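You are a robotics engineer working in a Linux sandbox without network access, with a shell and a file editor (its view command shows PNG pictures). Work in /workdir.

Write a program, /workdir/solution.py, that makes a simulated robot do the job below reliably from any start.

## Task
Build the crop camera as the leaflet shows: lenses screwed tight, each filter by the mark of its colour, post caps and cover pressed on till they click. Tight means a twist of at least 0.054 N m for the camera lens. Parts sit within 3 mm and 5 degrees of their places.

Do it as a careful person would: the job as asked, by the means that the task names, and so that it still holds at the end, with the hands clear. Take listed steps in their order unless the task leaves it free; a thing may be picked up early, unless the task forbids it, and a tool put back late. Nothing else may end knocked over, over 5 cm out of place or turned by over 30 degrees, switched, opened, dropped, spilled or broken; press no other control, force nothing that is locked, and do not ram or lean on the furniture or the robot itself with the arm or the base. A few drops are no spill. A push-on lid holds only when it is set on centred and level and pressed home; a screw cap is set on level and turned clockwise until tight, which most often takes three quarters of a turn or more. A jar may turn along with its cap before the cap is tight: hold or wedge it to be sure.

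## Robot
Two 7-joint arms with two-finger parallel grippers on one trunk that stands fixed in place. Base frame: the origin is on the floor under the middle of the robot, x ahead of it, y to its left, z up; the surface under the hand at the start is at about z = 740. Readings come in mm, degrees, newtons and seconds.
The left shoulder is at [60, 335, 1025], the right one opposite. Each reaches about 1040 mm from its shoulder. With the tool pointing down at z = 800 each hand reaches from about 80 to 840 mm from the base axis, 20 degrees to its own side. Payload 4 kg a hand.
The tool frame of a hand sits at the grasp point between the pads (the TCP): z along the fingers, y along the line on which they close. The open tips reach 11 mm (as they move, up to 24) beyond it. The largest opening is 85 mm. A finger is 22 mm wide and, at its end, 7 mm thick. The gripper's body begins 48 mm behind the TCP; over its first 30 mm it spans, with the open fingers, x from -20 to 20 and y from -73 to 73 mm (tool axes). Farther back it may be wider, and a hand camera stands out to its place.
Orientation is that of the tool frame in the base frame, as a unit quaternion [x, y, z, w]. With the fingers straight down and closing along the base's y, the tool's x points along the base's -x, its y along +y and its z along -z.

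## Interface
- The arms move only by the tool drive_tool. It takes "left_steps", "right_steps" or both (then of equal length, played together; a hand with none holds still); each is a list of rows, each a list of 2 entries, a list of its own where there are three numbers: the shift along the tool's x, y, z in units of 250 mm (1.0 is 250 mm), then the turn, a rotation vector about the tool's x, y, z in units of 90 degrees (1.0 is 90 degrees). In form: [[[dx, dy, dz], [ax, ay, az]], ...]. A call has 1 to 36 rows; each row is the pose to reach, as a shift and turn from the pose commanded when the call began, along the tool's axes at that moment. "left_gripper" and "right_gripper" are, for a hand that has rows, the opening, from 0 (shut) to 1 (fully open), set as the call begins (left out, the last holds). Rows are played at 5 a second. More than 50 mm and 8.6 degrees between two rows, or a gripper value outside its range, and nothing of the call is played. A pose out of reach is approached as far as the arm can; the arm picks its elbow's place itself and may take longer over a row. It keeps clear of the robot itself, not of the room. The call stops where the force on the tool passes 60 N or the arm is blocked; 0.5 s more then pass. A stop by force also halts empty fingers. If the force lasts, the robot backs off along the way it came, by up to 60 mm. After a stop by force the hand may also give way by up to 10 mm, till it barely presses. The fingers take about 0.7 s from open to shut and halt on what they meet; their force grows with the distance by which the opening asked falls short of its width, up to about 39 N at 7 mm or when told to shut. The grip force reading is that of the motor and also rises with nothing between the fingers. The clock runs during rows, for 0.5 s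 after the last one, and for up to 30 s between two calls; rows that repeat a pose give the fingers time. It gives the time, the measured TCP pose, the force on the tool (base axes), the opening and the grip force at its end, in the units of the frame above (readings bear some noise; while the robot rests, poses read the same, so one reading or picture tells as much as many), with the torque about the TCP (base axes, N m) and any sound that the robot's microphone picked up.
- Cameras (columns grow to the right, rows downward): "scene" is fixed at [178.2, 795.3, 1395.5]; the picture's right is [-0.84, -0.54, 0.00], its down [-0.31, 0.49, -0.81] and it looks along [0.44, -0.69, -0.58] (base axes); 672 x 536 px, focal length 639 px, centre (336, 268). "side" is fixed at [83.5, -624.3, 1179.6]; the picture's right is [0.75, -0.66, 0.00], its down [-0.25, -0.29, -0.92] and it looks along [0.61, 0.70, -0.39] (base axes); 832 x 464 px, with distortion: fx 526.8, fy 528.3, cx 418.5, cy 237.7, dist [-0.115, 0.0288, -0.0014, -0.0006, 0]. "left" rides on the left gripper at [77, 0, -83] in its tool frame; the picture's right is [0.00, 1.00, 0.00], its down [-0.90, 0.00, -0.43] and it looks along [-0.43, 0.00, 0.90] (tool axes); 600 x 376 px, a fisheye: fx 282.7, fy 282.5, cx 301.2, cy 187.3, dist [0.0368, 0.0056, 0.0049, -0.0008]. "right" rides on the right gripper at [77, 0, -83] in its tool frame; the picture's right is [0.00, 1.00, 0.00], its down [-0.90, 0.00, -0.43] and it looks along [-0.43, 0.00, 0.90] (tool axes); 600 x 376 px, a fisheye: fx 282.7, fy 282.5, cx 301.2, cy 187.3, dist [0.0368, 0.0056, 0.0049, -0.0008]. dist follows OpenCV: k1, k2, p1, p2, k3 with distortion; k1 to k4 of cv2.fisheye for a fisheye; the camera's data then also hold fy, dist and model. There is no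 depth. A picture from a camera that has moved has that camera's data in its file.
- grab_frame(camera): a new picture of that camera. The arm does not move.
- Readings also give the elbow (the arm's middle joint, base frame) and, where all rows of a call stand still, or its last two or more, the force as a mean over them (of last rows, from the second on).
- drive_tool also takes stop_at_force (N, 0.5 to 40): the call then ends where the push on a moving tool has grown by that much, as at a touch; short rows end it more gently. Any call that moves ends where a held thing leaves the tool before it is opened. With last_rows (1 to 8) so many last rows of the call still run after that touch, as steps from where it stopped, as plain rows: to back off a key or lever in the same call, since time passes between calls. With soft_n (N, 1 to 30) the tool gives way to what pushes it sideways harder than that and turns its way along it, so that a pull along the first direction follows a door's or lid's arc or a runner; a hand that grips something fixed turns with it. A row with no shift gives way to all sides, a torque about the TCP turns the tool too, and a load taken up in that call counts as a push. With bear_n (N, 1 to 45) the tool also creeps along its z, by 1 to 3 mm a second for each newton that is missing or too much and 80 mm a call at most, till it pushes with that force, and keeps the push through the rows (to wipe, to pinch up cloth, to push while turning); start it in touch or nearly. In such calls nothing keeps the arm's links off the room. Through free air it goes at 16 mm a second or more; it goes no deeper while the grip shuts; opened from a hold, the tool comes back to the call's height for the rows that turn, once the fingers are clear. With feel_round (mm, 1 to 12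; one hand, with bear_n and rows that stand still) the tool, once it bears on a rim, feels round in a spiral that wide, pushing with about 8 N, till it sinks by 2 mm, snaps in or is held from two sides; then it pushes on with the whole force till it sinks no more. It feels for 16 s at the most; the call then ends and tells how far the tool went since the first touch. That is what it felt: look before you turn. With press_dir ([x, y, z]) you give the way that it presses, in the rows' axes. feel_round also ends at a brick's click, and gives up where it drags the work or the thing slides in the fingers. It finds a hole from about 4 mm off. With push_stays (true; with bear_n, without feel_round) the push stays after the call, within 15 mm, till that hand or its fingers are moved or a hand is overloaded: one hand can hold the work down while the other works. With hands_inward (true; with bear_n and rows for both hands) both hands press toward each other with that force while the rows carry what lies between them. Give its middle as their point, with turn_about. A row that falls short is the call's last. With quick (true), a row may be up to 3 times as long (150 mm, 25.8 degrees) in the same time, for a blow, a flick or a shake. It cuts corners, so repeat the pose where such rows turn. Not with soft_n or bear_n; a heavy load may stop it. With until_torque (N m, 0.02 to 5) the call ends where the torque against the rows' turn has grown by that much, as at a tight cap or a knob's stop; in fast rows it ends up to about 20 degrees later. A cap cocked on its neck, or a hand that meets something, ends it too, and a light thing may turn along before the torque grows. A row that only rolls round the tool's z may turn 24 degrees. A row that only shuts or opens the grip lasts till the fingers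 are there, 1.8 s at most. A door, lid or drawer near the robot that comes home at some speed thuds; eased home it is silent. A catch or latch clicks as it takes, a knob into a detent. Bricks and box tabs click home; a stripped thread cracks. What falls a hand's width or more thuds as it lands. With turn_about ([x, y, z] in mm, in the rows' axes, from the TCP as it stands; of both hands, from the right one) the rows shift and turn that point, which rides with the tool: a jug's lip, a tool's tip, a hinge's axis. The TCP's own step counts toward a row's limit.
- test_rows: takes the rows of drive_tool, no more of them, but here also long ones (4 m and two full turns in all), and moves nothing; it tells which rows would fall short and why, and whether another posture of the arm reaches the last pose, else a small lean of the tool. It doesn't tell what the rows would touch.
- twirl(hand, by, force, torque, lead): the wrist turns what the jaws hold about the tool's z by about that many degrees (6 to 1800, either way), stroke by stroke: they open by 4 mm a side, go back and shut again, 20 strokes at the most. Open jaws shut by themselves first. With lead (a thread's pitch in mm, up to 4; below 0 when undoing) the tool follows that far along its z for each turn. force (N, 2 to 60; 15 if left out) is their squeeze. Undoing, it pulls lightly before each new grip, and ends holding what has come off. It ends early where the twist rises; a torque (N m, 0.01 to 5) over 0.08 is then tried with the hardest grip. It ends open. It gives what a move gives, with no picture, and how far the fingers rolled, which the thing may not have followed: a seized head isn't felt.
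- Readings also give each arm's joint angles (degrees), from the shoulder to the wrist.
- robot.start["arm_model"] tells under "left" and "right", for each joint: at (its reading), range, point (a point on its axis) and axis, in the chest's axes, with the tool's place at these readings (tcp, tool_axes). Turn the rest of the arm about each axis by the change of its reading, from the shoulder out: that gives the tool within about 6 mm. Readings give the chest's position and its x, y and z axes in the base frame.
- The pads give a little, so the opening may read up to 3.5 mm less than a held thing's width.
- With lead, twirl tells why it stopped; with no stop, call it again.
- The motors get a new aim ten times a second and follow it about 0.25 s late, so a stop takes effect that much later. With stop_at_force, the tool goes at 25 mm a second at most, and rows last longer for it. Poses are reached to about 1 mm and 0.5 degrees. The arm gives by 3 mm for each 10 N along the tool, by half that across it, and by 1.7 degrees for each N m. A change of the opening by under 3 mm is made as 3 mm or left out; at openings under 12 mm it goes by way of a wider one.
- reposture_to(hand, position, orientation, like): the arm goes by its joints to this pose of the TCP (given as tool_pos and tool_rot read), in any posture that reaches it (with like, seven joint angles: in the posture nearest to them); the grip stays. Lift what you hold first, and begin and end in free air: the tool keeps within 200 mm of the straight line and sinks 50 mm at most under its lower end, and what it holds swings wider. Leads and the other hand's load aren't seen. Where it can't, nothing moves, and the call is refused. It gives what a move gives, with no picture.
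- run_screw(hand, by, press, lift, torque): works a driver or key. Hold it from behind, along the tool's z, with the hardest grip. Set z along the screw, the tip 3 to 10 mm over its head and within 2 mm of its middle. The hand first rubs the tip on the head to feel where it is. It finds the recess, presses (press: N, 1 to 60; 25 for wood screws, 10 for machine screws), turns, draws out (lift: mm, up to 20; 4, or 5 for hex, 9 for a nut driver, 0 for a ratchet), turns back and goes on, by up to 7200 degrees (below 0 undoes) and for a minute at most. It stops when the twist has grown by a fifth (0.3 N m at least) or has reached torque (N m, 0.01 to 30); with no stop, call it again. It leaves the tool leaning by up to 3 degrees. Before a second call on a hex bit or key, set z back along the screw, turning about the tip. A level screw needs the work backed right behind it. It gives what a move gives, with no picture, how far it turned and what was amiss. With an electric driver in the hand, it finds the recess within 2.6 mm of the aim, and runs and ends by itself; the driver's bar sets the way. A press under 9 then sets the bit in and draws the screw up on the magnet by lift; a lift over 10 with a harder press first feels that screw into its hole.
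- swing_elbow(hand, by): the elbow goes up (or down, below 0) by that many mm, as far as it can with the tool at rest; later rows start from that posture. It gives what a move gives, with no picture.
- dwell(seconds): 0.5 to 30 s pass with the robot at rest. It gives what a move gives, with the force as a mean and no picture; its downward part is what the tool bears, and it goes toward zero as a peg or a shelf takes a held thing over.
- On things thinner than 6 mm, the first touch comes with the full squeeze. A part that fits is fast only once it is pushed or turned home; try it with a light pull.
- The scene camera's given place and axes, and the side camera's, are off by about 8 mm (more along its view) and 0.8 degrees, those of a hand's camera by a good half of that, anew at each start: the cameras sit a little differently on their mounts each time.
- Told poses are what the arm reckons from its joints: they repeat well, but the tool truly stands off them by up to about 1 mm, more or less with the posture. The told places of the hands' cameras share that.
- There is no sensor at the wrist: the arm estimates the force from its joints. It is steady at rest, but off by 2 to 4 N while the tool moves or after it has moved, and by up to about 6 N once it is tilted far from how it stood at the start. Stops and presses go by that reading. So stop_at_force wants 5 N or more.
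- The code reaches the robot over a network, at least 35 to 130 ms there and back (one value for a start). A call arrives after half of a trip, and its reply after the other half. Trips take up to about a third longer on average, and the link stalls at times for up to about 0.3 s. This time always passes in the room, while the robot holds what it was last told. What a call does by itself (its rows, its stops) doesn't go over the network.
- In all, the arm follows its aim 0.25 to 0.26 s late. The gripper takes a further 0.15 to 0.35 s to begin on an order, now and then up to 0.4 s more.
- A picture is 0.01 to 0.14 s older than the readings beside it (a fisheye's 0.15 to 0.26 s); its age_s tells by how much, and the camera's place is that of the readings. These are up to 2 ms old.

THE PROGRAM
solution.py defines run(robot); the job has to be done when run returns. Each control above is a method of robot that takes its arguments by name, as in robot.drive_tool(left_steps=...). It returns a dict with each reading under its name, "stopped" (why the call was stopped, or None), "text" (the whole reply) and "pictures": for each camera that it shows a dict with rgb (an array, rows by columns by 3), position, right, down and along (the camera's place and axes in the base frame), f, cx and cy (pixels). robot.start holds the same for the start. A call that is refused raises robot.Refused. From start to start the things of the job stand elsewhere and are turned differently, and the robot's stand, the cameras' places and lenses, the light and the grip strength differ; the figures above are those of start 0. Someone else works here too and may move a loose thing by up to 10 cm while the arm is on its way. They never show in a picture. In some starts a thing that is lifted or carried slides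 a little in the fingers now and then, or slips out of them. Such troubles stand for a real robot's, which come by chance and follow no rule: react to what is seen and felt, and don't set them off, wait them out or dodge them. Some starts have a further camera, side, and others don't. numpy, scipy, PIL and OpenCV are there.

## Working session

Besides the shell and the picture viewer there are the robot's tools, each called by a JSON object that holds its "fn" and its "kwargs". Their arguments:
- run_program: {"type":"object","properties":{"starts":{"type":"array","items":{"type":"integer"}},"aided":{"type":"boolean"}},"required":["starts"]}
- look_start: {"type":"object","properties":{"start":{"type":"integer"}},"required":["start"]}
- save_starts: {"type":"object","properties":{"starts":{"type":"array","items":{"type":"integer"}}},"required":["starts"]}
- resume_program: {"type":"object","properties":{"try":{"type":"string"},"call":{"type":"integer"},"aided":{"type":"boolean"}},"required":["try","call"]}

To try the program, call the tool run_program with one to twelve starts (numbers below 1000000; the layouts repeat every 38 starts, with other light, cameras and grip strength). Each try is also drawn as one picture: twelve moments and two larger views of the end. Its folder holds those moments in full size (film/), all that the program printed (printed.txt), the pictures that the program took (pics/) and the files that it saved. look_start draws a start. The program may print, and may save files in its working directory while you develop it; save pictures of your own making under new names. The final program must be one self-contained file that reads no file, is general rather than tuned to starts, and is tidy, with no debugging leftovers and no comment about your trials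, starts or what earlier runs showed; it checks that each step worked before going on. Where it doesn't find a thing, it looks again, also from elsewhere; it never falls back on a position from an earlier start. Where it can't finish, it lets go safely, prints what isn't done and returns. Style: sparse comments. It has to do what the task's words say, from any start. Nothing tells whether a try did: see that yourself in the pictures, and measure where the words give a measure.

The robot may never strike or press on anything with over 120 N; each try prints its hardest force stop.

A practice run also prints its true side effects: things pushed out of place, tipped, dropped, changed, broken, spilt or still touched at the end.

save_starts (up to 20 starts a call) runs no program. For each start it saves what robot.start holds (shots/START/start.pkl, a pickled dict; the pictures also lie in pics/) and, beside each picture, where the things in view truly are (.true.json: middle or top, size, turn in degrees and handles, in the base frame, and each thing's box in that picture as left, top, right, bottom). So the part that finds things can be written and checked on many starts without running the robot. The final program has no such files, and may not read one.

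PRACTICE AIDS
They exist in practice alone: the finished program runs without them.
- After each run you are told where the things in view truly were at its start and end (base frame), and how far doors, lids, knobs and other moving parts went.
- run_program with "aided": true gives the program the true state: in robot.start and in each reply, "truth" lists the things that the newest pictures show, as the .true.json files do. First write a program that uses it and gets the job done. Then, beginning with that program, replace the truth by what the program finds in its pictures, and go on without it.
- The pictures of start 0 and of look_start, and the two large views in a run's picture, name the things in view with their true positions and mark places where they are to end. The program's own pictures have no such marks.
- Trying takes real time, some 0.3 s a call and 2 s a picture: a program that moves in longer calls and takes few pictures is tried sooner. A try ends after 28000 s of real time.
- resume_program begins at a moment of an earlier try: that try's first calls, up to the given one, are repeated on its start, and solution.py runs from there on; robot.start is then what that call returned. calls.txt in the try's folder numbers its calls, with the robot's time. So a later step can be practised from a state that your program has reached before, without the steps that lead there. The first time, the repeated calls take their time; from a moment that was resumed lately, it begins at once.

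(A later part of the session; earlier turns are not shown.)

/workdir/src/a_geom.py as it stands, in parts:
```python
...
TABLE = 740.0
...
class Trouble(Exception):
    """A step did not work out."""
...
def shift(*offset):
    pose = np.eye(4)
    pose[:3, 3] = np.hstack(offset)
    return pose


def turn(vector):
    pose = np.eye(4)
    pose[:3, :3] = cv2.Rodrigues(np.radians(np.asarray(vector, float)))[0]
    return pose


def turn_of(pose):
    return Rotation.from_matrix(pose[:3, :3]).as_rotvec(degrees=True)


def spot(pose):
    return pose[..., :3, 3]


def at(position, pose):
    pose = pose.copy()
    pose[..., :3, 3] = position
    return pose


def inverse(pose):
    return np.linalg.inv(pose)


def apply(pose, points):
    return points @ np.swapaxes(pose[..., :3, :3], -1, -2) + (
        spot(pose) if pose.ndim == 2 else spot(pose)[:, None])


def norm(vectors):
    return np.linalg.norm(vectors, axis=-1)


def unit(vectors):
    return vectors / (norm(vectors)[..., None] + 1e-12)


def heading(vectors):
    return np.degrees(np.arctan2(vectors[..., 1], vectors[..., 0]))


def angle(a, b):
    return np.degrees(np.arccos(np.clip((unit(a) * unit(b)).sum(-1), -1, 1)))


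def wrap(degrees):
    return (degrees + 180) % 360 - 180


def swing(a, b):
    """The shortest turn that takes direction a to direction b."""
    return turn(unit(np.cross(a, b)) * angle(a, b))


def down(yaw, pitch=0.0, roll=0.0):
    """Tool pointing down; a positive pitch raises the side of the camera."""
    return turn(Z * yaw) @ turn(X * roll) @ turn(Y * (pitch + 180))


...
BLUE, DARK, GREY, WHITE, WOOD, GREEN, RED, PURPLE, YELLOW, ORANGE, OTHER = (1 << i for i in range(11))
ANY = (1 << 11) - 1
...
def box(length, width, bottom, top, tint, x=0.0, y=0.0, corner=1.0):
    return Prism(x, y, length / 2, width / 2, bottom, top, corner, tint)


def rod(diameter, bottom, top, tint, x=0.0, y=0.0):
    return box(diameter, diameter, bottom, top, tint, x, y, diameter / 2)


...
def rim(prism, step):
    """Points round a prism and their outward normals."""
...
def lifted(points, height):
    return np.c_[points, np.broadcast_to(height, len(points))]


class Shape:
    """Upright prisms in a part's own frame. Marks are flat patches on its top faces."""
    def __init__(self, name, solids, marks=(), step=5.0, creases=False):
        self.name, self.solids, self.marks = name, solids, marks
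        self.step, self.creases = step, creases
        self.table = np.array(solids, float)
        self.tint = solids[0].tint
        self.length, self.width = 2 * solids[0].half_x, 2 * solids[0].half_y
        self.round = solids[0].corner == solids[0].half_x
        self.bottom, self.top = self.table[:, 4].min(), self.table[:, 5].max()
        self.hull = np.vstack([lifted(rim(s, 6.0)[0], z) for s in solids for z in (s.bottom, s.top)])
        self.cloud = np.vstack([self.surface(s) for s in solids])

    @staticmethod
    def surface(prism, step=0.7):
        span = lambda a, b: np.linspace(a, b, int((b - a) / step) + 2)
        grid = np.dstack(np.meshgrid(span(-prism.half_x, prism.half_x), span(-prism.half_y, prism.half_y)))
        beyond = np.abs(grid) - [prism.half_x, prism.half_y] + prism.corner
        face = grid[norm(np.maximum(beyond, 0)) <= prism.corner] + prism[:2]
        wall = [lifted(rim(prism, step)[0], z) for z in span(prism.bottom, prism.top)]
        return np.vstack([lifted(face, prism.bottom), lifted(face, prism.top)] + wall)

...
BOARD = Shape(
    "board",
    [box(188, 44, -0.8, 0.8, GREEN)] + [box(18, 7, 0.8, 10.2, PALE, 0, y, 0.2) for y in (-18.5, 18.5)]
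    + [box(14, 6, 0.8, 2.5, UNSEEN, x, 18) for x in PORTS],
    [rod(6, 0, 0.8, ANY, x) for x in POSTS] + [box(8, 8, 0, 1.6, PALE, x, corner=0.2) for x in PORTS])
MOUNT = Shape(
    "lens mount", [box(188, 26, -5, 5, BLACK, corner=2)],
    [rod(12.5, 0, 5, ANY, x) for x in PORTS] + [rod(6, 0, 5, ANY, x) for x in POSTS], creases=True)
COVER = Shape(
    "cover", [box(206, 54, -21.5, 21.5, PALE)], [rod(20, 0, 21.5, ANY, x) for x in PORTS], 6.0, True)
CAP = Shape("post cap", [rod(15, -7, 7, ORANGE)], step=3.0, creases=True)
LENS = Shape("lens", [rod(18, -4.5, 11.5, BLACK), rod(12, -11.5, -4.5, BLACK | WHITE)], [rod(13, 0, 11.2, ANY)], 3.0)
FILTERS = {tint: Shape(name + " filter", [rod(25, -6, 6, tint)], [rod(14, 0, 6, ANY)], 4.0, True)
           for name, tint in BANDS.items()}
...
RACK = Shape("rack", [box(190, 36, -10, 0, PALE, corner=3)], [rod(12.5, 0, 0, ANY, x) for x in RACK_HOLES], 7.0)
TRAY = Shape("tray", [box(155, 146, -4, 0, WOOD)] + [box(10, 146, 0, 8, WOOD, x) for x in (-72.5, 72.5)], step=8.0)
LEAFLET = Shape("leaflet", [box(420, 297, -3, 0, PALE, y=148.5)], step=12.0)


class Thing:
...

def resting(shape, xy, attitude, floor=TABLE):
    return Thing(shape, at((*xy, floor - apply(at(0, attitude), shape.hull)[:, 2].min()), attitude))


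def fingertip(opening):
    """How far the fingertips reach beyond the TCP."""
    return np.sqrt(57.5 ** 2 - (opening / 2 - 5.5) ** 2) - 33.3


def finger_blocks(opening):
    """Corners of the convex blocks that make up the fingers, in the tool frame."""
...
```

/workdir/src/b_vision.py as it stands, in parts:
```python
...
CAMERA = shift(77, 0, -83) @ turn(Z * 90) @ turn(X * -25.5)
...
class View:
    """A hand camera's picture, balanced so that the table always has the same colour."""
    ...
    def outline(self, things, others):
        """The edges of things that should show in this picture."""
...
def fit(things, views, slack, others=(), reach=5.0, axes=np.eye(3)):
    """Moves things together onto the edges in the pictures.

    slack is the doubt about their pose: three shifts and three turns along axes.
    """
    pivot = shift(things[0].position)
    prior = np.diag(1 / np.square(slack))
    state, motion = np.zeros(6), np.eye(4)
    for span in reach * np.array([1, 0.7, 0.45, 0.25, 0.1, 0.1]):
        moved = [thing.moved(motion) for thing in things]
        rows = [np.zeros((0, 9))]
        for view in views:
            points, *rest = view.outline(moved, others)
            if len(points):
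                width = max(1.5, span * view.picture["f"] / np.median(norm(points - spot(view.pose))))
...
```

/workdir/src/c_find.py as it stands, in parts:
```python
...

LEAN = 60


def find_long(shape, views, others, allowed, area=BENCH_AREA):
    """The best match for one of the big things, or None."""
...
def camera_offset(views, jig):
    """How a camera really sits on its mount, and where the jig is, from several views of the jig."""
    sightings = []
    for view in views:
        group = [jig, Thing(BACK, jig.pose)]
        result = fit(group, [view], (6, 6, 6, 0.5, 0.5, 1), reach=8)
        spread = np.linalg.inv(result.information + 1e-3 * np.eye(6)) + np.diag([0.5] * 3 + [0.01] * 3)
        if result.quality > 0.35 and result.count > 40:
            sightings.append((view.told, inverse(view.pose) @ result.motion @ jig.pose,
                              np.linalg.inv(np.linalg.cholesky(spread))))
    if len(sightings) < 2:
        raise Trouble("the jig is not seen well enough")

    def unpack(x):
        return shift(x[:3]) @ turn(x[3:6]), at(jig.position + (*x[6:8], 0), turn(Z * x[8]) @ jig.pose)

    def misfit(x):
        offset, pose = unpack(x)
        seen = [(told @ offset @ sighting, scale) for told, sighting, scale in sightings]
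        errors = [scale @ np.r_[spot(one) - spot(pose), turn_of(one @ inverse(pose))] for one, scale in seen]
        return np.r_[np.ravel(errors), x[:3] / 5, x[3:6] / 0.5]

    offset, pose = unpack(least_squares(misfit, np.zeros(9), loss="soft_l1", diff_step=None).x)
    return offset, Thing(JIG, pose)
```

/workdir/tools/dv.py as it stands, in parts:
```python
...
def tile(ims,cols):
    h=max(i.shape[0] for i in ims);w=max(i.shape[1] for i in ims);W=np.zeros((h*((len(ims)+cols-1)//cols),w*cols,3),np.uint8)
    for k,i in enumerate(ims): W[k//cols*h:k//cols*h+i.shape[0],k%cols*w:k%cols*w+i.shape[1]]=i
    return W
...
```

```bash
cd /workdir; python3 - <<'E'
s=open('src/a_geom.py').read()
s=s.replace("def surface(prism, step=0.7):","def surface(prism, step=1.5):")
s=s.replace('''TRAY = Shape("tray", [box(155, 146, -4, 0, WOOD)] + [box(10, 146, 0, 8, WOOD, x) for x in (-72.5, 72.5)], step=8.0)''','''TRAY = Shape("tray", [box(155, 146, -4, 0, WOOD)] + [box(10, 146, 0, 8, WOOD, x) for x in (-72.5, 72.5)], (), 8.0, True)''')
s=s.replace('''step=12.0)
''','''step=12.0)
LEAN = 61
''')
s=s.replace('''        self.cloud = np.vstack''','''        self.radius = norm(self.hull).max()
        self.cloud = np.vstack''')
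s=s.replace('''

def resting(''','''
    def near(self, other, gap):
        return norm(self.position - other.position) < self.shape.radius + other.shape.radius + gap


def resting(''')
open('src/a_geom.py','w').write(s)
s=open('src/b_vision.py').read()
s=s.replace('''    pivot = shift(things[0].position)
''','''    others = [other for other in others if other not in things and other.near(things[0], 40)]
    pivot = shift(things[0].position)
''')
open('src/b_vision.py','w').write(s)
s=open('src/c_find.py').read()
s=s.replace('''LEAN = 60


''','')
s=s.replace(', loss="soft_l1", diff_step=None)',', loss="soft_l1")')
open('src/c_find.py','w').write(s)
E
cat > src/d_arm.py <<'E'


# ---------------------------------------------------------------- room and arms

@lru_cache(None)
def pad_points(opening):
    gap, tip = opening / 2, fingertip(opening)
    points = [(x, gap + y, tip - back) for x in np.linspace(-11, 11, 7) for y in (0, 3.5, 7) for back in (0,)]
    points += [(x, gap + y, tip - back) for x in (-11, 11) for y in (0, 7) for back in range(4, 40, 4)]
    points += [(x, gap + 11 + back / 7, tip - back) for x in (-8, -3, 3, 8) for back in range(8, 44, 6)]
    return np.vstack([np.array(points) * (1, side, 1) for side in (-1, 1)])


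@lru_cache(None)
def body_points(opening):
    points = []
    for block in finger_blocks(opening)[4:]:
        for face in np.split(block, 2):
            for a, b in zip(face, np.roll(face, 1, 0)):
                line = np.linspace(a, b, int(norm(a - b) / 12) + 1, endpoint=False)
                points += [line, line * (0, 1, 1)]
    for z in range(-90, -380, -25):
        points.append(lifted(rim(rod(90 if z > -160 else 130, 0, 0, ANY), 45.0)[0], z))
    points.append(apply(CAMERA, np.array(list(product(range(-24, 25, 12), range(-24, 25, 12), (3, -35))))))
    return np.unique(np.vstack(points).round(), axis=0)


class Terrain:
    """How high things stand at each place. The finger pads may touch the thing named as skip."""

    CORNER, SIZE = np.array([50, -800]), (1200, 1600)

    def __init__(self, things, skip=None, floor=TABLE):
        self.bare = np.full(self.SIZE, floor, np.float32)
        self.add(self.bare, [thing for thing in things if thing is not skip])
        self.whole = self.add(self.bare.copy(), [thing for thing in things if thing is skip])
        self.widened = {}

    def cells(self, points):
        cells = np.clip(np.round(points[..., :2] - self.CORNER).astype(int), 0, np.array(self.SIZE) - 1)
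        return cells[..., 0], cells[..., 1]

    def add(self, heights, things):
        for thing in things:
            cloud = apply(thing.pose, thing.shape.cloud)
            np.maximum.at(heights, self.cells(cloud), np.float32(cloud[:, 2]))
        return heights

    def headroom(self, poses, points, margin, whole=True):
        """For each pose, the least height of the points over whatever stands within margin of them."""
        if (margin, whole) not in self.widened:
            form = cv2.getStructuringElement(cv2.MORPH_ELLIPSE if 1 < margin < 5 else cv2.MORPH_RECT, (2 * margin + 1,) * 2)
            self.widened[margin, whole] = cv2.dilate(self.whole if whole else self.bare, form)
        placed = apply(poses, points)
        return (placed[..., 2] - self.widened[margin, whole][self.cells(placed)]).min(-1)

    def crowding(self, poses, width, opening):
        """A cost for each pose of a hand that opens from width to opening: inf where it would touch."""
        pads = np.vstack([pad_points(width), pad_points(opening)])
        room = self.headroom(poses, pads, 1, False)
        cost = np.where(room > 0.7, 1.5 * np.maximum(2 - room, 0), np.inf)
        free = poses[room > 0.7]
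        body = self.headroom(free, body_points(opening), 7)
        cost[room > 0.7] += (1.5 * (self.headroom(free, pads, 2, False) < 0.7)
                             + 1.0 * (self.headroom(free, pads, 4, False) < 0.7)
                             + np.where(body > 4, np.maximum(14 - body, 0) / 5, np.inf))
        return cost


def yaw_of(poses):
    x, z = poses[..., :3, 0], poses[..., :3, 2]
    return heading(-x - x[..., 2:] * (z - Z) / (1 - z[..., 2:]))


class Arm:
    REACH = 728

    def __init__(self, robot, side):
        self.robot, self.side = robot, side
        self.sign = 1 if side == "left" else -1
        self.shoulder = np.array(robot.start["chest position"]) + (60, 335 * self.sign, 0)
        self.offset = np.eye(4)
        self.load = None
        self.snapped = False
        self.read(robot.start)
        self.aim = self.pose

    def read(self, reply):
        self.pose = shift(reply[self.side + "_tool_pos"])
        self.pose[:3, :3] = Rotation.from_quat(reply[self.side + "_tool_rot"]).as_matrix()
        self.opening = reply[self.side + "_opening"]
        self.force = np.array(reply[self.side + "_force"])
        self.joints = reply[self.side + "_joint angles"]

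    def call(self, name, **arguments):
        try:
            reply = getattr(self.robot, name)(**arguments)
        except self.robot.Refused as refusal:
            raise Trouble(str(refusal))
        self.read(reply)
        self.snapped |= any(sound in reply["text"] for sound in ("snap", "click"))
        return reply

    def look(self):
        picture = self.robot.grab_frame(camera=self.side)["pictures"][self.side]
        return View(picture, self.pose, self.opening, self.offset)

    # reach

    def wrist(self, poses):
        return spot(poses) - 310 * poses[..., :3, 2] - self.shoulder

    def twist(self, poses):
        """The hand's yaw, counted from the middle of the last joint's range."""
        return wrap(yaw_of(poses) - heading(self.wrist(poses)) - 180)

    def strain(self, poses):
        """A cost for each pose: inf where the arm cannot take it."""
        wrist = self.wrist(poses)
        span = norm(wrist)
        dip = np.arcsin(wrist[..., 2] / span) - np.arccos(np.clip((span ** 2 - 78000) / (630 * span), -1, 1))
        forearm = unit(wrist * (1, 1, 0)) * np.cos(dip)[..., None] + Z * np.sin(dip)[..., None]
        inward = -self.sign * wrist[..., 1]
        fine = ((span < self.REACH) & (span > 330) & (angle(forearm, poses[..., :3, 2]) < 108)
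                & (abs(self.twist(poses)) < 160) & (wrist[..., 0] > np.clip(inward, 100, 215)) & (inward < 620))
        return np.where(fine, np.maximum(span - 700, 0) / 40 + np.maximum(inward - 335, 0) / 200, np.inf)

    def drawn_in(self, pose):
        """The pose, moved toward the shoulder as far as the reach calls for."""
        wrist = self.wrist(pose)
        excess = norm(wrist[:2]) - np.sqrt(max(self.REACH ** 2 - wrist[2] ** 2, 0))
        return shift(-unit(wrist[:2]) * max(excess, 0), 0) @ pose

    def overlook(self, point, height, twist, pitch):
        """A pose from which the camera sees the point clear of the fingers."""
        attitude = down(heading(point - self.shoulder) + 180 + twist, pitch)
        sight = (attitude @ CAMERA @ turn(X * 12))[:3, 2]
        return self.drawn_in(at(point + sight * height / sight[2] - spot(attitude @ CAMERA), attitude))

    # moving

    def drive(self, poses, opening=None, **options):
        """Plays the poses as rows. Returns whether a stop that was asked for ended them."""
        poses = np.array(poses)
        if opening is not None:
            options[self.side + "_gripper"] = float(np.clip(opening / 85, 0, 1))
        while len(poses):
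            steps = inverse(self.aim) @ poses[:36]
            turns = Rotation.from_matrix(steps[:, :3, :3]).as_rotvec(degrees=True)
            count = np.append(norm(turns) > 155, True).argmax()
            rows = np.stack([spot(steps) / 250, turns / 90], 1)[:count].tolist()
            reply = self.call("drive_tool", **{self.side + "_steps": rows}, **options)
            self.aim, poses = poses[count - 1], poses[count:]
            if reply["stopped"] or "out of reach" in reply["text"]:
                self.aim = self.pose
                if "as much as was asked" in reply["text"]:
                    return True
                raise Trouble(f"{self.side} arm: {reply['stopped'] or 'out of reach'}")
        return False

    def line(self, goals, step=45.0, degrees=8.3):
        poses = [self.aim]
        for goal in goals:
            start = poses[-1]
            way, spin = spot(goal) - spot(start), turn_of(goal @ inverse(start))
            count = int(max(norm(way) / step, norm(spin) / degrees)) + 1
            poses += [at(spot(start) + way * k / count, turn(spin * k / count) @ start) for k in range(1, count + 1)]
        return poses[1:]

    def move(self, goal, step=30.0, opening=None, rest=0):
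        self.drive(self.line([goal], step) + [goal] * rest, opening)

    def grip(self, opening):
        self.drive([self.aim], opening)

    def creep(self, goal, force=6.0, step=3.0):
        """Goes straight to the goal unless it meets something. Returns how far it fell short."""
        start, way = self.aim, unit(spot(goal) - spot(self.aim))
        if self.drive(self.line([goal], step), stop_at_force=force):
            self.aim = at(spot(start) + way * ((spot(self.pose) - spot(start)) @ way), goal)
        return (spot(goal) - spot(self.pose)) @ way

    def feel(self, radius, force):
        """Bears down and feels round for the hole."""
        self.drive([self.aim] * 3, bear_n=force, feel_round=radius, press_dir=(-self.aim[2, :3]).tolist())
        self.aim = at(spot(self.pose), self.aim)

    def travel(self, goal, terrain, opening=None):
        """Goes to the goal over whatever stands in the way, keeping the last joint within its range."""
        ends = np.array([self.aim, goal])
        twists = self.twist(ends)
        if abs(twists[0]) > 120 and twists[0] * self.joints[6] * self.sign > 0:
            twists[0] -= 360 * np.sign(twists[0])
        yaws = twists + heading(self.wrist(ends)) + 180
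        leans = np.array([turn_of(swing(-Z, pose[:3, 2])) for pose in ends])
        count = int(max(norm(spot(goal) - spot(self.aim)) / 40,
                        np.hypot(yaws[1] - yaws[0], norm(leans[1] - leans[0])) / 7.7)) + 1
        between = lambda pair: np.linspace(*pair, count + 1)
        path = np.array([at(position, turn(lean) @ down(yaw))
                         for position, lean, yaw in zip(between(spot(ends)), between(leans), between(yaws))])
        gaps = {round(self.opening), round(self.opening if opening is None else opening)}
        points = [outline(gap) for gap in gaps for outline in (pad_points, body_points)]
        points = np.vstack(points + ([self.load.hull] if self.load else []))
        floor = apply(path, points)[..., 2].min(1) - TABLE
        lift = np.maximum.reduce([14 - terrain.headroom(path, points, 20), 30 - floor, np.zeros(count + 1)])
        heights = np.pad(path[:, 2, 3] + lift, 1, mode="edge")
        path[:, 2, 3] = np.maximum.reduce([heights[1:-1], heights[:-2] - 12, heights[2:] - 12])
        stations = [self.drawn_in(pose) for pose in path[bool(lift[0] < 1):-1 if lift[-1] < 1 else None]]
        self.drive(self.line(stations + [goal]) + [goal] * 2, opening)
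        error = self.pose @ inverse(goal)
        if norm(spot(self.pose) - spot(goal)) > 2 or norm(turn_of(error)) > 0.8:
            self.aim = self.pose
            self.move(goal, rest=2)
        else:
            self.aim = at(spot(goal) + 0.25 * (spot(self.pose) - spot(goal)), turn(turn_of(error) / 2) @ goal)

    def spin(self, degrees, sink=0.0):
        """Turns clockwise about the tool's own axis while going sink along it."""
        count = int(abs(degrees) / 23) + 1
        rows = [[[0, 0, sink * k / count / 250], [0, 0, degrees * k / count / 90]] for k in range(1, count + 1)]
        reply = self.call("drive_tool", **{self.side + "_steps": rows})
        self.aim = self.aim @ shift(Z * sink) @ turn(Z * degrees)
        if reply["stopped"] or "out of reach" in reply["text"]:
            self.aim = self.pose
            raise Trouble(f"{self.side} arm: {reply['stopped'] or 'out of reach'}")
E
cat > src/e_plan.py <<'E'


# ---------------------------------------------------------------- planning

Grasp = namedtuple("Grasp", "cost arm pose width opening")
Hold = namedtuple("Hold", "frame contact width cost yaws rolls")
Goals = namedtuple("Goals", "poses costs seated")

# How far above its seat a part first meets what it goes onto.
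LEAD = {BOARD: 21, MOUNT: 19, CAP: 8, LENS: 3, COVER: 42, **{shape: 9 for shape in FILTERS.values()}}
PITCHES = (0, 8, -8, 15, -15, 22, -22, 30, -30, 40, -40, 50, 60)


def opening_for(width):
    return min(85, round(width) + (10 if width < 40 else 18))


def way_out(poses):
    """Upward, but never along the line on which the fingers close."""
    closing = poses[..., :3, 1]
    return unit(Z - closing * closing[..., 2:])


def holds(part):
    """Where the pads can take a part; in each frame, y is the line on which they close."""
    shape, axis = part.shape, part.pose[:3, 2]

    def frame(position, along):
        across = unit(np.cross(Z, along))
        pose = shift(position)
        pose[:3, :3] = np.c_[along, across, np.cross(along, across)]
        return pose

    def patch(xs, zs):
        return np.array([(x, 0, z) for x in xs for z in zs], float)

    if shape.round:
        body = shape.solids[0]
        middle = apply(part.pose, Z * (body.top + body.bottom) / 2)
        line = np.linspace(-1, 1, 7) * ((body.top - body.bottom) / 2 - 1.5)
        if abs(axis[2]) > 0.7:
            upright = at(middle, swing(Z, axis * np.sign(axis[2])))
            return [Hold(upright, patch([0], line), shape.width, 0, range(0, 360, 15), [0])]
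        ends = frame(part.position, unit(np.cross(axis, Z)))
        return [Hold(frame(middle, axis), patch(line, [0]), shape.width, 0, (0, 180), (0, 8, -8, 16, -16)),
                Hold(ends, patch((-3, 0, 3), (0, 2, 4)), shape.top - shape.bottom, 2, (0, 180), [0])]
    along = part.pose[:3, 0]
    own = float(np.degrees(np.arcsin(part.pose[:3, 1] @ frame(0 * Z, along)[:3, 2])))
    stations, height, contact = {
        BOARD: ([0], 5, patch((-6, 0, 6), (-3, -1, 1, 3))),
        MOUNT: ([25, -25, 38, -38, 55, -55, 75, -75], 0, patch((-6, 0, 6), (-3, -1, 1, 3))),
        COVER: ([0, 25, -25, 50, -50, 75, -75], 8, patch((-6, 0, 6), (-6, 0, 6, 12)))}[shape]
    return [Hold(frame(apply(part.pose, np.array([x, 0, height])), along), contact, shape.width, abs(x) / 40,
                 (0, 180), sorted({own, 0, 6, -6, 12, -12, 18, -18, 24, -24})) for x in stations]


def misfit(shape, held):
    """How far a part, held at this pose in the tool frame, is from lying flat between the pads."""
    return np.degrees(np.arcsin(abs(held[1, 2]))) if shape.round else np.degrees(np.arccos(min(abs(held[1, 1]), 1)))


def squared(shape, held):
    """The pose in the tool frame once the pads have centred the part and, if it is nearly so, flattened it."""
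    error = misfit(shape, held)
    if error < 9:
        axis = held[:3, 2 if shape.round else 1]
        flat = axis * (1, 0, 1) if shape.round else Y * np.sign(axis[1])
        pivot = shift(0, 0, 18)
        held = pivot @ swing(axis, flat) @ inverse(pivot) @ held
    return shift(0, -held[1, 3], 0) @ held if error < 9 or shape.round else held


def seat_goals(shape, seat):
    turns = range(0, 360, 10) if shape.round else (0,) if shape is BOARD else (0, 180)
    return Goals(np.array([seat @ turn(Z * yaw) for yaw in turns]), np.zeros(len(turns)), True)


def table_goals(part, places):
    """Poses in which a part may be put down for a fresh grip: standing, lying, or as it is."""
    shape, axis = part.shape, part.pose[:3, 2]
    attitudes = [(np.eye(4), 10)] if shape is not LENS else []
    attitudes += [(turn(Y * 90) @ turn(Z * roll), 13 + 3 * (shape is not LENS))
                  for roll in range(0, 360, 15) if shape.round]
    attitudes += [(part.pose, 12 if not shape.round else 17 if axis[2] > -0.7 else 40)]
    poses, costs = [], []
    for (attitude, cost), yaw in product(attitudes, range(0, 360, 30)):
        pose = resting(shape, (0, 0), turn(Z * yaw) @ attitude).pose
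        poses += [shift(place, 0) @ pose for place in places]
        costs += [cost + k / 4 for k in range(len(places))]
    return Goals(np.array(poses), np.array(costs, float), False)


def choose_goal(arm, shape, held, width, goals, terrain, start):
    """The cheapest of the goals for a part held so: its cost and the part's pose there."""
    if goals.seated and misfit(shape, held) > 9:
        return np.inf, None
    tools = goals.poses @ inverse(held)
    tilt = angle(tools[:, :3, 2], -Z)
    hover = shift(Z * (LEAD[shape] + 22 if goals.seated else 20)) @ tools
    costs = (goals.costs + arm.strain(tools) + arm.strain(hover) + np.where(tilt < 82, tilt / 40, np.inf)
             + abs(arm.twist(tools) - arm.twist(start)) / 200)
    fine = np.isfinite(costs)
    if fine.any():
        costs[fine] += terrain.crowding(tools[fine], round(width), round(width) + (6 if width < 40 else 12))
    return costs.min(), goals.poses[costs.argmin()]


def choose_grasp(arms, part, goal_sets, terrain, preference):
    """The best way to take a part so that it can also be brought to one of the goals."""
    options = []
    for number, hold in enumerate(holds(part)):
        width = round(hold.width)
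        tip, opening = fingertip(width), opening_for(width)
        keys = list(product(hold.yaws, PITCHES, hold.rolls))
        attitudes = hold.frame @ np.array([down(*key) for key in keys])
        slips = np.array([(x, 0, tip - depth) for x in (0, 3, -3, 6, -6) for depth in (0, 1.5, 3, 4.5, 6, 7.5, 10)])
        poses = (attitudes[:, None] @ np.array([shift(-slip) for slip in slips])).reshape(-1, 4, 4)
        contact = apply(inverse(poses) @ hold.frame, hold.contact)
        grip = np.clip(np.minimum(11 - abs(contact[..., 0]), tip - contact[..., 2]) / 3, 0, 1).mean(1)
        askew = 0 if part.shape.round else np.degrees(np.arccos(np.minimum(abs(poses[:, :3, 1] @ part.pose[:3, 1]), 1)))
        base = (hold.cost + np.where(grip > 0.3, 6 * (1 - grip), np.inf) + angle(poses[:, :3, 2], -Z) / 20
                + np.degrees(np.arcsin(abs(poses[:, 2, 1]))) / 10 + askew / 3 + np.tile(abs(slips[:, 0]), len(keys)) / 12)
        raised = lambda height: at(spot(poses) + way_out(poses) * height, poses)
        strains = [arm.strain(poses) + arm.strain(raised(50)) + preference(arm, poses) for arm in arms]
        fine = np.isfinite(base + np.min(strains, 0))
        base[fine] += terrain.crowding(poses[fine], width, opening)
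        fine &= np.isfinite(base)
        base[fine] += terrain.crowding(raised(12)[fine], opening, opening)
        for arm, strain in zip(arms, strains):
            for k in np.flatnonzero(np.isfinite(base + strain)):
                alike = keys[k // len(slips)][len(hold.yaws) > 2:]
                options.append((Grasp(base[k] + strain[k], arm, poses[k], width, opening),
                                (arm, number, alike, k % len(slips))))
    best, tried = None, set()
    for grasp, kind in sorted(options, key=lambda option: option[0].cost):
        if best and (grasp.cost > best.cost - 0.5 or len(tried) > 900):
            break
        if kind not in tried:
            tried.add(kind)
            held = squared(part.shape, inverse(grasp.pose) @ part.pose)
            for goals in goal_sets:
                if not best or grasp.cost + goals.costs.min() < best.cost:
                    cost = choose_goal(grasp.arm, part.shape, held, grasp.width, goals, terrain, grasp.pose)[0]
                    if grasp.cost + cost < (best.cost if best else np.inf):
                        best = grasp._replace(cost=grasp.cost + cost)
    if not best:
        raise Trouble(f"no way to take the {part.shape.name}")
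    return best
E
```

```text
(no output)
```

```bash
cd /workdir && ls -la . src tools exp runs && wc -l src/*.py && cat src/a_geom.py
```

```text
.:
total 48
drwxr-xr-x 10 agent agent 4096 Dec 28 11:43 .
drwxr-xr-x 22 root  root  4096 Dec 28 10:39 ..
drwxr-xr-x  2 agent agent 4096 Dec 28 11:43 exp
drwxr-xr-x  2 agent agent 4096 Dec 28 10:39 pics
drwxr-xr-x 18 agent agent 4096 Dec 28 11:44 runs
drwxr-xr-x 40 agent agent 4096 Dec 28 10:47 shots
-rw-r--r--  1 agent agent 6119 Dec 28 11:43 solution.py
drwxr-xr-x  2 agent agent 4096 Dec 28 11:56 src
drwxr-xr-x  3 agent agent 4096 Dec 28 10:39 start0
drwxr-xr-x  2 agent agent 4096 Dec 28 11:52 tools
drwxr-xr-x  2 agent agent 4096 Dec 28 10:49 v

exp:
total 44
drwxr-xr-x  2 agent agent 4096 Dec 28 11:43 .
drwxr-xr-x 10 agent agent 4096 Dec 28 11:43 ..
-rw-r--r--  1 agent agent 4212 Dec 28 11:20 base.py
-rw-r--r--  1 agent agent 1895 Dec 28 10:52 e1.py
-rw-r--r--  1 agent agent 2069 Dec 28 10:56 e2.py
-rw-r--r--  1 agent agent 1762 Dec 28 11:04 e3.py
-rw-r--r--  1 agent agent  613 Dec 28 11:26 e4.py
-rw-r--r--  1 agent agent 1762 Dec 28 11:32 e5.py
-rw-r--r--  1 agent agent 1445 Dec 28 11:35 e6.py
-rw-r--r--  1 agent agent 1907 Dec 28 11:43 e7.py

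runs:
total 72
drwxr-xr-x 18 agent agent 4096 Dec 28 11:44 .
drwxr-xr-x 10 agent agent 4096 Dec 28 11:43 ..
drwxr-xr-x  4 agent agent 4096 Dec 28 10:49 003_start0
drwxr-xr-x  4 agent agent 4096 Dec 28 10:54 004_start0
drwxr-xr-x  4 agent agent 4096 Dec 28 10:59 005_start0
drwxr-xr-x  4 agent agent 4096 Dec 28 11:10 006_start0
drwxr-xr-x  4 agent agent 4096 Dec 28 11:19 007_start0
drwxr-xr-x  4 agent agent 4096 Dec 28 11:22 008_start0
drwxr-xr-x  4 agent agent 4096 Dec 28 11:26 009_start0
drwxr-xr-x  4 agent agent 4096 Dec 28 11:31 010_start0
drwxr-xr-x  4 agent agent 4096 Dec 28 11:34 011_start0
drwxr-xr-x  4 agent agent 4096 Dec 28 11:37 012_start0
drwxr-xr-x  4 agent agent 4096 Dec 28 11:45 013_start38
drwxr-xr-x  4 agent agent 4096 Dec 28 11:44 013_start39
drwxr-xr-x  4 agent agent 4096 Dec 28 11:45 013_start40
drwxr-xr-x  4 agent agent 4096 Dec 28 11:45 013_start41
drwxr-xr-x  4 agent agent 4096 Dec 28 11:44 013_start42
drwxr-xr-x  4 agent agent 4096 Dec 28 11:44 013_start43

src:
total 64
drwxr-xr-x  2 agent agent  4096 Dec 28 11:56 .
drwxr-xr-x 10 agent agent  4096 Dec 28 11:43 ..
-rw-r--r--  1 agent agent 11170 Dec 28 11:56 a_geom.py
-rw-r--r--  1 agent agent  8559 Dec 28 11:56 b_vision.py
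-rw-r--r--  1 agent agent 10694 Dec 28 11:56 c_find.py
-rw-r--r--  1 agent agent 11336 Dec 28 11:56 d_arm.py
-rw-r--r--  1 agent agent  7724 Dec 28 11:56 e_plan.py

tools:
total 80
drwxr-xr-x  2 agent agent 4096 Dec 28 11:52 .
drwxr-xr-x 10 agent agent 4096 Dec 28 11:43 ..
-rw-r--r--  1 agent agent  861 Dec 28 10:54 c1.py
-rw-r--r--  1 agent agent  445 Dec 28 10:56 c2.py
-rw-r--r--  1 agent agent 1259 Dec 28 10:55 c3.py
-rw-r--r--  1 agent agent 1424 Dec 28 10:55 c4.py
-rw-r--r--  1 agent agent 1247 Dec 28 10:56 c5.py
-rw-r--r--  1 agent agent 1959 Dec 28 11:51 dv.py
-rw-r--r--  1 agent agent 1166 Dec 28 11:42 g1.py
-rw-r--r--  1 agent agent  693 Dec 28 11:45 g2.py
-rw-r--r--  1 agent agent 2674 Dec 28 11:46 g3.py
-rw-r--r--  1 agent agent 1036 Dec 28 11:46 g4.py
-rw-r--r--  1 agent agent  830 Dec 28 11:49 g5.py
-rw-r--r--  1 agent agent 1028 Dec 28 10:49 mont.py
-rw-r--r--  1 agent agent  459 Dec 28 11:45 sh.py
-rw-r--r--  1 agent agent  359 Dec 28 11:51 t1.py
-rw-r--r--  1 agent agent 1809 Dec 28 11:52 t2.py
-rw-r--r--  1 agent agent  648 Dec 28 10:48 truths.py
-rw-r--r--  1 agent agent 5550 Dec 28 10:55 vis.py
  279 src/a_geom.py
  165 src/b_vision.py
  199 src/c_find.py
  225 src/d_arm.py
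  148 src/e_plan.py
 1016 total
"""Builds the crop camera: board, lens mount, post caps, lenses, filters, cover.

Lengths are in mm and angles in degrees; a pose is a 4 x 4 matrix in the base frame.
"""
from collections import namedtuple
from functools import lru_cache
from itertools import product

import cv2
import numpy as np
from scipy.optimize import least_squares
from scipy.spatial.transform import Rotation

TABLE = 740.0
X, Y, Z = np.eye(3)


class Trouble(Exception):
    """A step did not work out."""


# ---------------------------------------------------------------- poses

def shift(*offset):
    pose = np.eye(4)
    pose[:3, 3] = np.hstack(offset)
    return pose


def turn(vector):
    pose = np.eye(4)
    pose[:3, :3] = cv2.Rodrigues(np.radians(np.asarray(vector, float)))[0]
    return pose


def turn_of(pose):
    return Rotation.from_matrix(pose[:3, :3]).as_rotvec(degrees=True)


def spot(pose):
    return pose[..., :3, 3]


def at(position, pose):
    pose = pose.copy()
    pose[..., :3, 3] = position
    return pose


def inverse(pose):
    return np.linalg.inv(pose)


def apply(pose, points):
    return points @ np.swapaxes(pose[..., :3, :3], -1, -2) + (
        spot(pose) if pose.ndim == 2 else spot(pose)[:, None])


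def norm(vectors):
    return np.linalg.norm(vectors, axis=-1)


def unit(vectors):
    return vectors / (norm(vectors)[..., None] + 1e-12)


def heading(vectors):
    return np.degrees(np.arctan2(vectors[..., 1], vectors[..., 0]))


def angle(a, b):
    return np.degrees(np.arccos(np.clip((unit(a) * unit(b)).sum(-1), -1, 1)))


def wrap(degrees):
    return (degrees + 180) % 360 - 180


def swing(a, b):
    """The shortest turn that takes direction a to direction b."""
    return turn(unit(np.cross(a, b)) * angle(a, b))


def down(yaw, pitch=0.0, roll=0.0):
    """Tool pointing down; a positive pitch raises the side of the camera."""
    return turn(Z * yaw) @ turn(X * roll) @ turn(Y * (pitch + 180))


# ---------------------------------------------------------------- shapes

BLUE, DARK, GREY, WHITE, WOOD, GREEN, RED, PURPLE, YELLOW, ORANGE, OTHER = (1 << i for i in range(11))
ANY = (1 << 11) - 1
UNSEEN = 0

Prism = namedtuple("Prism", "x y half_x half_y bottom top corner tint")


def box(length, width, bottom, top, tint, x=0.0, y=0.0, corner=1.0):
    return Prism(x, y, length / 2, width / 2, bottom, top, corner, tint)


def rod(diameter, bottom, top, tint, x=0.0, y=0.0):
    return box(diameter, diameter, bottom, top, tint, x, y, diameter / 2)


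def support(prism, normals):
    core = np.array([prism.half_x, prism.half_y]) - prism.corner
    return np.array(prism[:2]) + np.sign(normals) * core + normals * prism.corner


@lru_cache(None)
def rim(prism, step):
    """Points round a prism and their outward normals."""
    if prism.corner == prism.half_x:
        count = 4 * max(3, round(prism.corner * 3 / step))
        angles = (np.arange(count) + 0.5) * 2 * np.pi / count
        normals = np.c_[np.cos(angles), np.sin(angles)]
        return support(prism, normals), normals
    half = np.array([prism.half_x, prism.half_y])
    points, normals = [], []
    for normal in np.array([[1.0, 0], [0, 1], [-1, 0], [0, -1]]):
        along = np.abs(normal[::-1]) * (half - prism.corner - step / 8)
        count = max(3, round(2 * norm(along) / step))
        points.append(prism[:2] + normal * half + np.linspace(-1, 1, count)[:, None] * along)
        normals.append(np.tile(normal, (count, 1)))
    return np.vstack(points), np.vstack(normals)


def lifted(points, height):
    return np.c_[points, np.broadcast_to(height, len(points))]


class Shape:
    """Upright prisms in a part's own frame. Marks are flat patches on its top faces."""

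    def __init__(self, name, solids, marks=(), step=5.0, creases=False):
        self.name, self.solids, self.marks = name, solids, marks
        self.step, self.creases = step, creases
        self.table = np.array(solids, float)
        self.tint = solids[0].tint
        self.length, self.width = 2 * solids[0].half_x, 2 * solids[0].half_y
        self.round = solids[0].corner == solids[0].half_x
        self.bottom, self.top = self.table[:, 4].min(), self.table[:, 5].max()
        self.hull = np.vstack([lifted(rim(s, 6.0)[0], z) for s in solids for z in (s.bottom, s.top)])
        self.radius = norm(self.hull).max()
        self.cloud = np.vstack([self.surface(s) for s in solids])

    @staticmethod
    def surface(prism, step=1.5):
        span = lambda a, b: np.linspace(a, b, int((b - a) / step) + 2)
        grid = np.dstack(np.meshgrid(span(-prism.half_x, prism.half_x), span(-prism.half_y, prism.half_y)))
        beyond = np.abs(grid) - [prism.half_x, prism.half_y] + prism.corner
        face = grid[norm(np.maximum(beyond, 0)) <= prism.corner] + prism[:2]
        wall = [lifted(rim(prism, step)[0], z) for z in span(prism.bottom, prism.top)]
        return np.vstack([lifted(face, prism.bottom), lifted(face, prism.top)] + wall)

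    def edges(self, eye):
        """Outline as seen from eye, as rows of point, tangent, outward direction and tint."""
        rows = [np.zeros((0, 10))]

        def add(points, height, normals, rise, tint):
            tangents = lifted(normals[:, ::-1] * [-1, 1], 0)
            rows.append(np.c_[lifted(points, height), tangents, lifted(normals, rise), np.full(len(points), tint)])

        for solid in (s for s in self.solids if s.tint):
            points, normals = rim(solid, self.step)
            facing = ((eye[:2] - points) * normals).sum(1) > 0
            for height, rise in ((solid.top, 1), (solid.bottom, -1)):
                seen = (eye[2] - height) * rise > 0
                outline = facing != seen
                add(points[outline], height, normals[outline], rise, solid.tint)
                if seen and self.creases:
                    add(points[facing], height, normals[facing], 0, ANY)
            heights = np.arange(solid.bottom + 1.5, solid.top - 1, self.step * 0.6)
            for side in (1, -1) if facing.any() else ():
                point = np.array(solid[:2])
                for _ in range(3):
                    normal = unit(point - eye[:2])[::-1] * [-side, side]
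                    point = support(solid, normal)
                rows.append(np.array([[*point, z, *Z, *normal, 0, solid.tint] for z in heights]).reshape(-1, 10))
        for mark in (m for m in self.marks if eye[2] > m.top):
            add(rim(mark, self.step)[0], mark.top, rim(mark, self.step)[1], 0, mark.tint)
        return np.vstack(rows)

    def entries(self, eye, points):
        """How far beyond each point its line of sight enters each solid (inf: it misses)."""
        x, y, half_x, half_y, bottom, top, corner, _ = self.table.T
        rays = unit(points - eye)[:, None] + 1e-9
        ends = (np.array([[x - half_x, y - half_y, bottom], [x + half_x, y + half_y, top]]).transpose(0, 2, 1)
                - eye)[:, None] / rays
        near, far = ends.min(0).max(2), ends.max(0).min(2)
        offset, flat = eye[:2] - np.c_[x, y], rays[..., :2]
        a, b = (flat ** 2).sum(2), (flat * offset).sum(2)
        root = np.sqrt(np.maximum(b * b - a * ((offset ** 2).sum(1) - corner ** 2), 0))
        near = np.where(corner == half_x, np.maximum(near, (-b - root) / a), near)
        far = np.where(corner == half_x, np.minimum(far, (-b + root) / a), far)
        return np.where((near < far) & (far > 0), near - norm(points - eye)[:, None], np.inf)


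PORTS = (-57, -19, 19, 57)
POSTS = (-86, 86)
BANDS = {"green": GREEN, "red": RED, "purple": PURPLE, "yellow": YELLOW}
BRASS = WOOD | YELLOW | ORANGE
BLACK = DARK | GREY
PALE = WHITE | GREY

JIG = Shape(
    "jig",
    [box(269.3, 109.4, -9, 0, WOOD)]
    + [box(38, 11, 0, 6, UNSEEN, x, y) for x in (-68, 68) for y in (-33, 33)]
    + [box(11, 48, 0, 6, UNSEEN, x) for x in (-109.5, 109.5)],
    [rod(5.7, 0, 1.5, PALE | BLUE | DARK, x, y) for x in (-124, 124) for y in (-44, 44)], 7.0)
BACK = Shape(
    "camera back",
    [box(206, 54, 0, 8, PALE | BLUE | DARK, corner=2), box(200, 48, 8, 11, UNSEEN)]
    + [rod(10, 11, 16, BRASS, x) for x in POSTS] + [rod(5, 16, 37, UNSEEN, x) for x in POSTS]
    + [rod(8, 11, 16, BRASS, x, y) for x in (-38, 38) for y in (-18, 18)] + [rod(3, 16, 20, UNSEEN, 38, -18)],
    step=6.0)
BOARD = Shape(
    "board",
    [box(188, 44, -0.8, 0.8, GREEN)] + [box(18, 7, 0.8, 10.2, PALE, 0, y, 0.2) for y in (-18.5, 18.5)]
    + [box(14, 6, 0.8, 2.5, UNSEEN, x, 18) for x in PORTS],
    [rod(6, 0, 0.8, ANY, x) for x in POSTS] + [box(8, 8, 0, 1.6, PALE, x, corner=0.2) for x in PORTS])
MOUNT = Shape(
    "lens mount", [box(188, 26, -5, 5, BLACK, corner=2)],
    [rod(12.5, 0, 5, ANY, x) for x in PORTS] + [rod(6, 0, 5, ANY, x) for x in POSTS], creases=True)
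COVER = Shape(
    "cover", [box(206, 54, -21.5, 21.5, PALE)], [rod(20, 0, 21.5, ANY, x) for x in PORTS], 6.0, True)
CAP = Shape("post cap", [rod(15, -7, 7, ORANGE)], step=3.0, creases=True)
LENS = Shape("lens", [rod(18, -4.5, 11.5, BLACK), rod(12, -11.5, -4.5, BLACK | WHITE)], [rod(13, 0, 11.2, ANY)], 3.0)
FILTERS = {tint: Shape(name + " filter", [rod(25, -6, 6, tint)], [rod(14, 0, 6, ANY)], 4.0, True)
           for name, tint in BANDS.items()}
RACK_HOLES = (-67.5, -22.5, 22.5, 67.5)
RACK = Shape("rack", [box(190, 36, -10, 0, PALE, corner=3)], [rod(12.5, 0, 0, ANY, x) for x in RACK_HOLES], 7.0)
TRAY = Shape("tray", [box(155, 146, -4, 0, WOOD)] + [box(10, 146, 0, 8, WOOD, x) for x in (-72.5, 72.5)], (), 8.0, True)
LEAFLET = Shape("leaflet", [box(420, 297, -3, 0, PALE, y=148.5)], step=12.0)
LEAN = 61


class Thing:
    def __init__(self, shape, pose, quality=0.0):
        self.shape, self.pose, self.quality = shape, pose, quality

    def moved(self, motion):
        return Thing(self.shape, motion @ self.pose, self.quality)

    @property
    def position(self):
        return spot(self.pose)

    @property
    def hull(self):
        return apply(self.pose, self.shape.hull)

    def near(self, other, gap):
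        return norm(self.position - other.position) < self.shape.radius + other.shape.radius + gap


def resting(shape, xy, attitude, floor=TABLE):
    return Thing(shape, at((*xy, floor - apply(at(0, attitude), shape.hull)[:, 2].min()), attitude))


def fingertip(opening):
    """How far the fingertips reach beyond the TCP."""
    return np.sqrt(57.5 ** 2 - (opening / 2 - 5.5) ** 2) - 33.3


def finger_blocks(opening):
    """Corners of the convex blocks that make up the fingers, in the tool frame."""
    gap, tip = opening / 2, fingertip(opening)
    profiles = (
        (11, ((gap, tip), (gap + 7, tip), (gap + 7, tip - 39), (gap, tip - 39))),
        (8, ((gap + 7, tip - 7), (gap + 12, tip - 8), (gap + 17, tip - 42), (gap + 2, tip - 42))),
        (19.5, ((gap + 1, tip - 47), (gap + 8, tip - 43), (gap + 14, tip - 47), (20, -88), (4, -88))),
        (13.5, ((gap + 5, tip - 43), (gap + 25, tip - 45), (gap + 32, tip - 49),
                (64 + gap * 0.25, -75 - gap * 0.4), (50, -105), (10, -100))),
        (38, ((0, -72), (30, -72), (38, -90), (0, -90))))
    return [np.array([(x, side * y, z) for x in (-half, half) for y, z in profile])
            for half, profile in profiles for side in (-1, 1)]
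```

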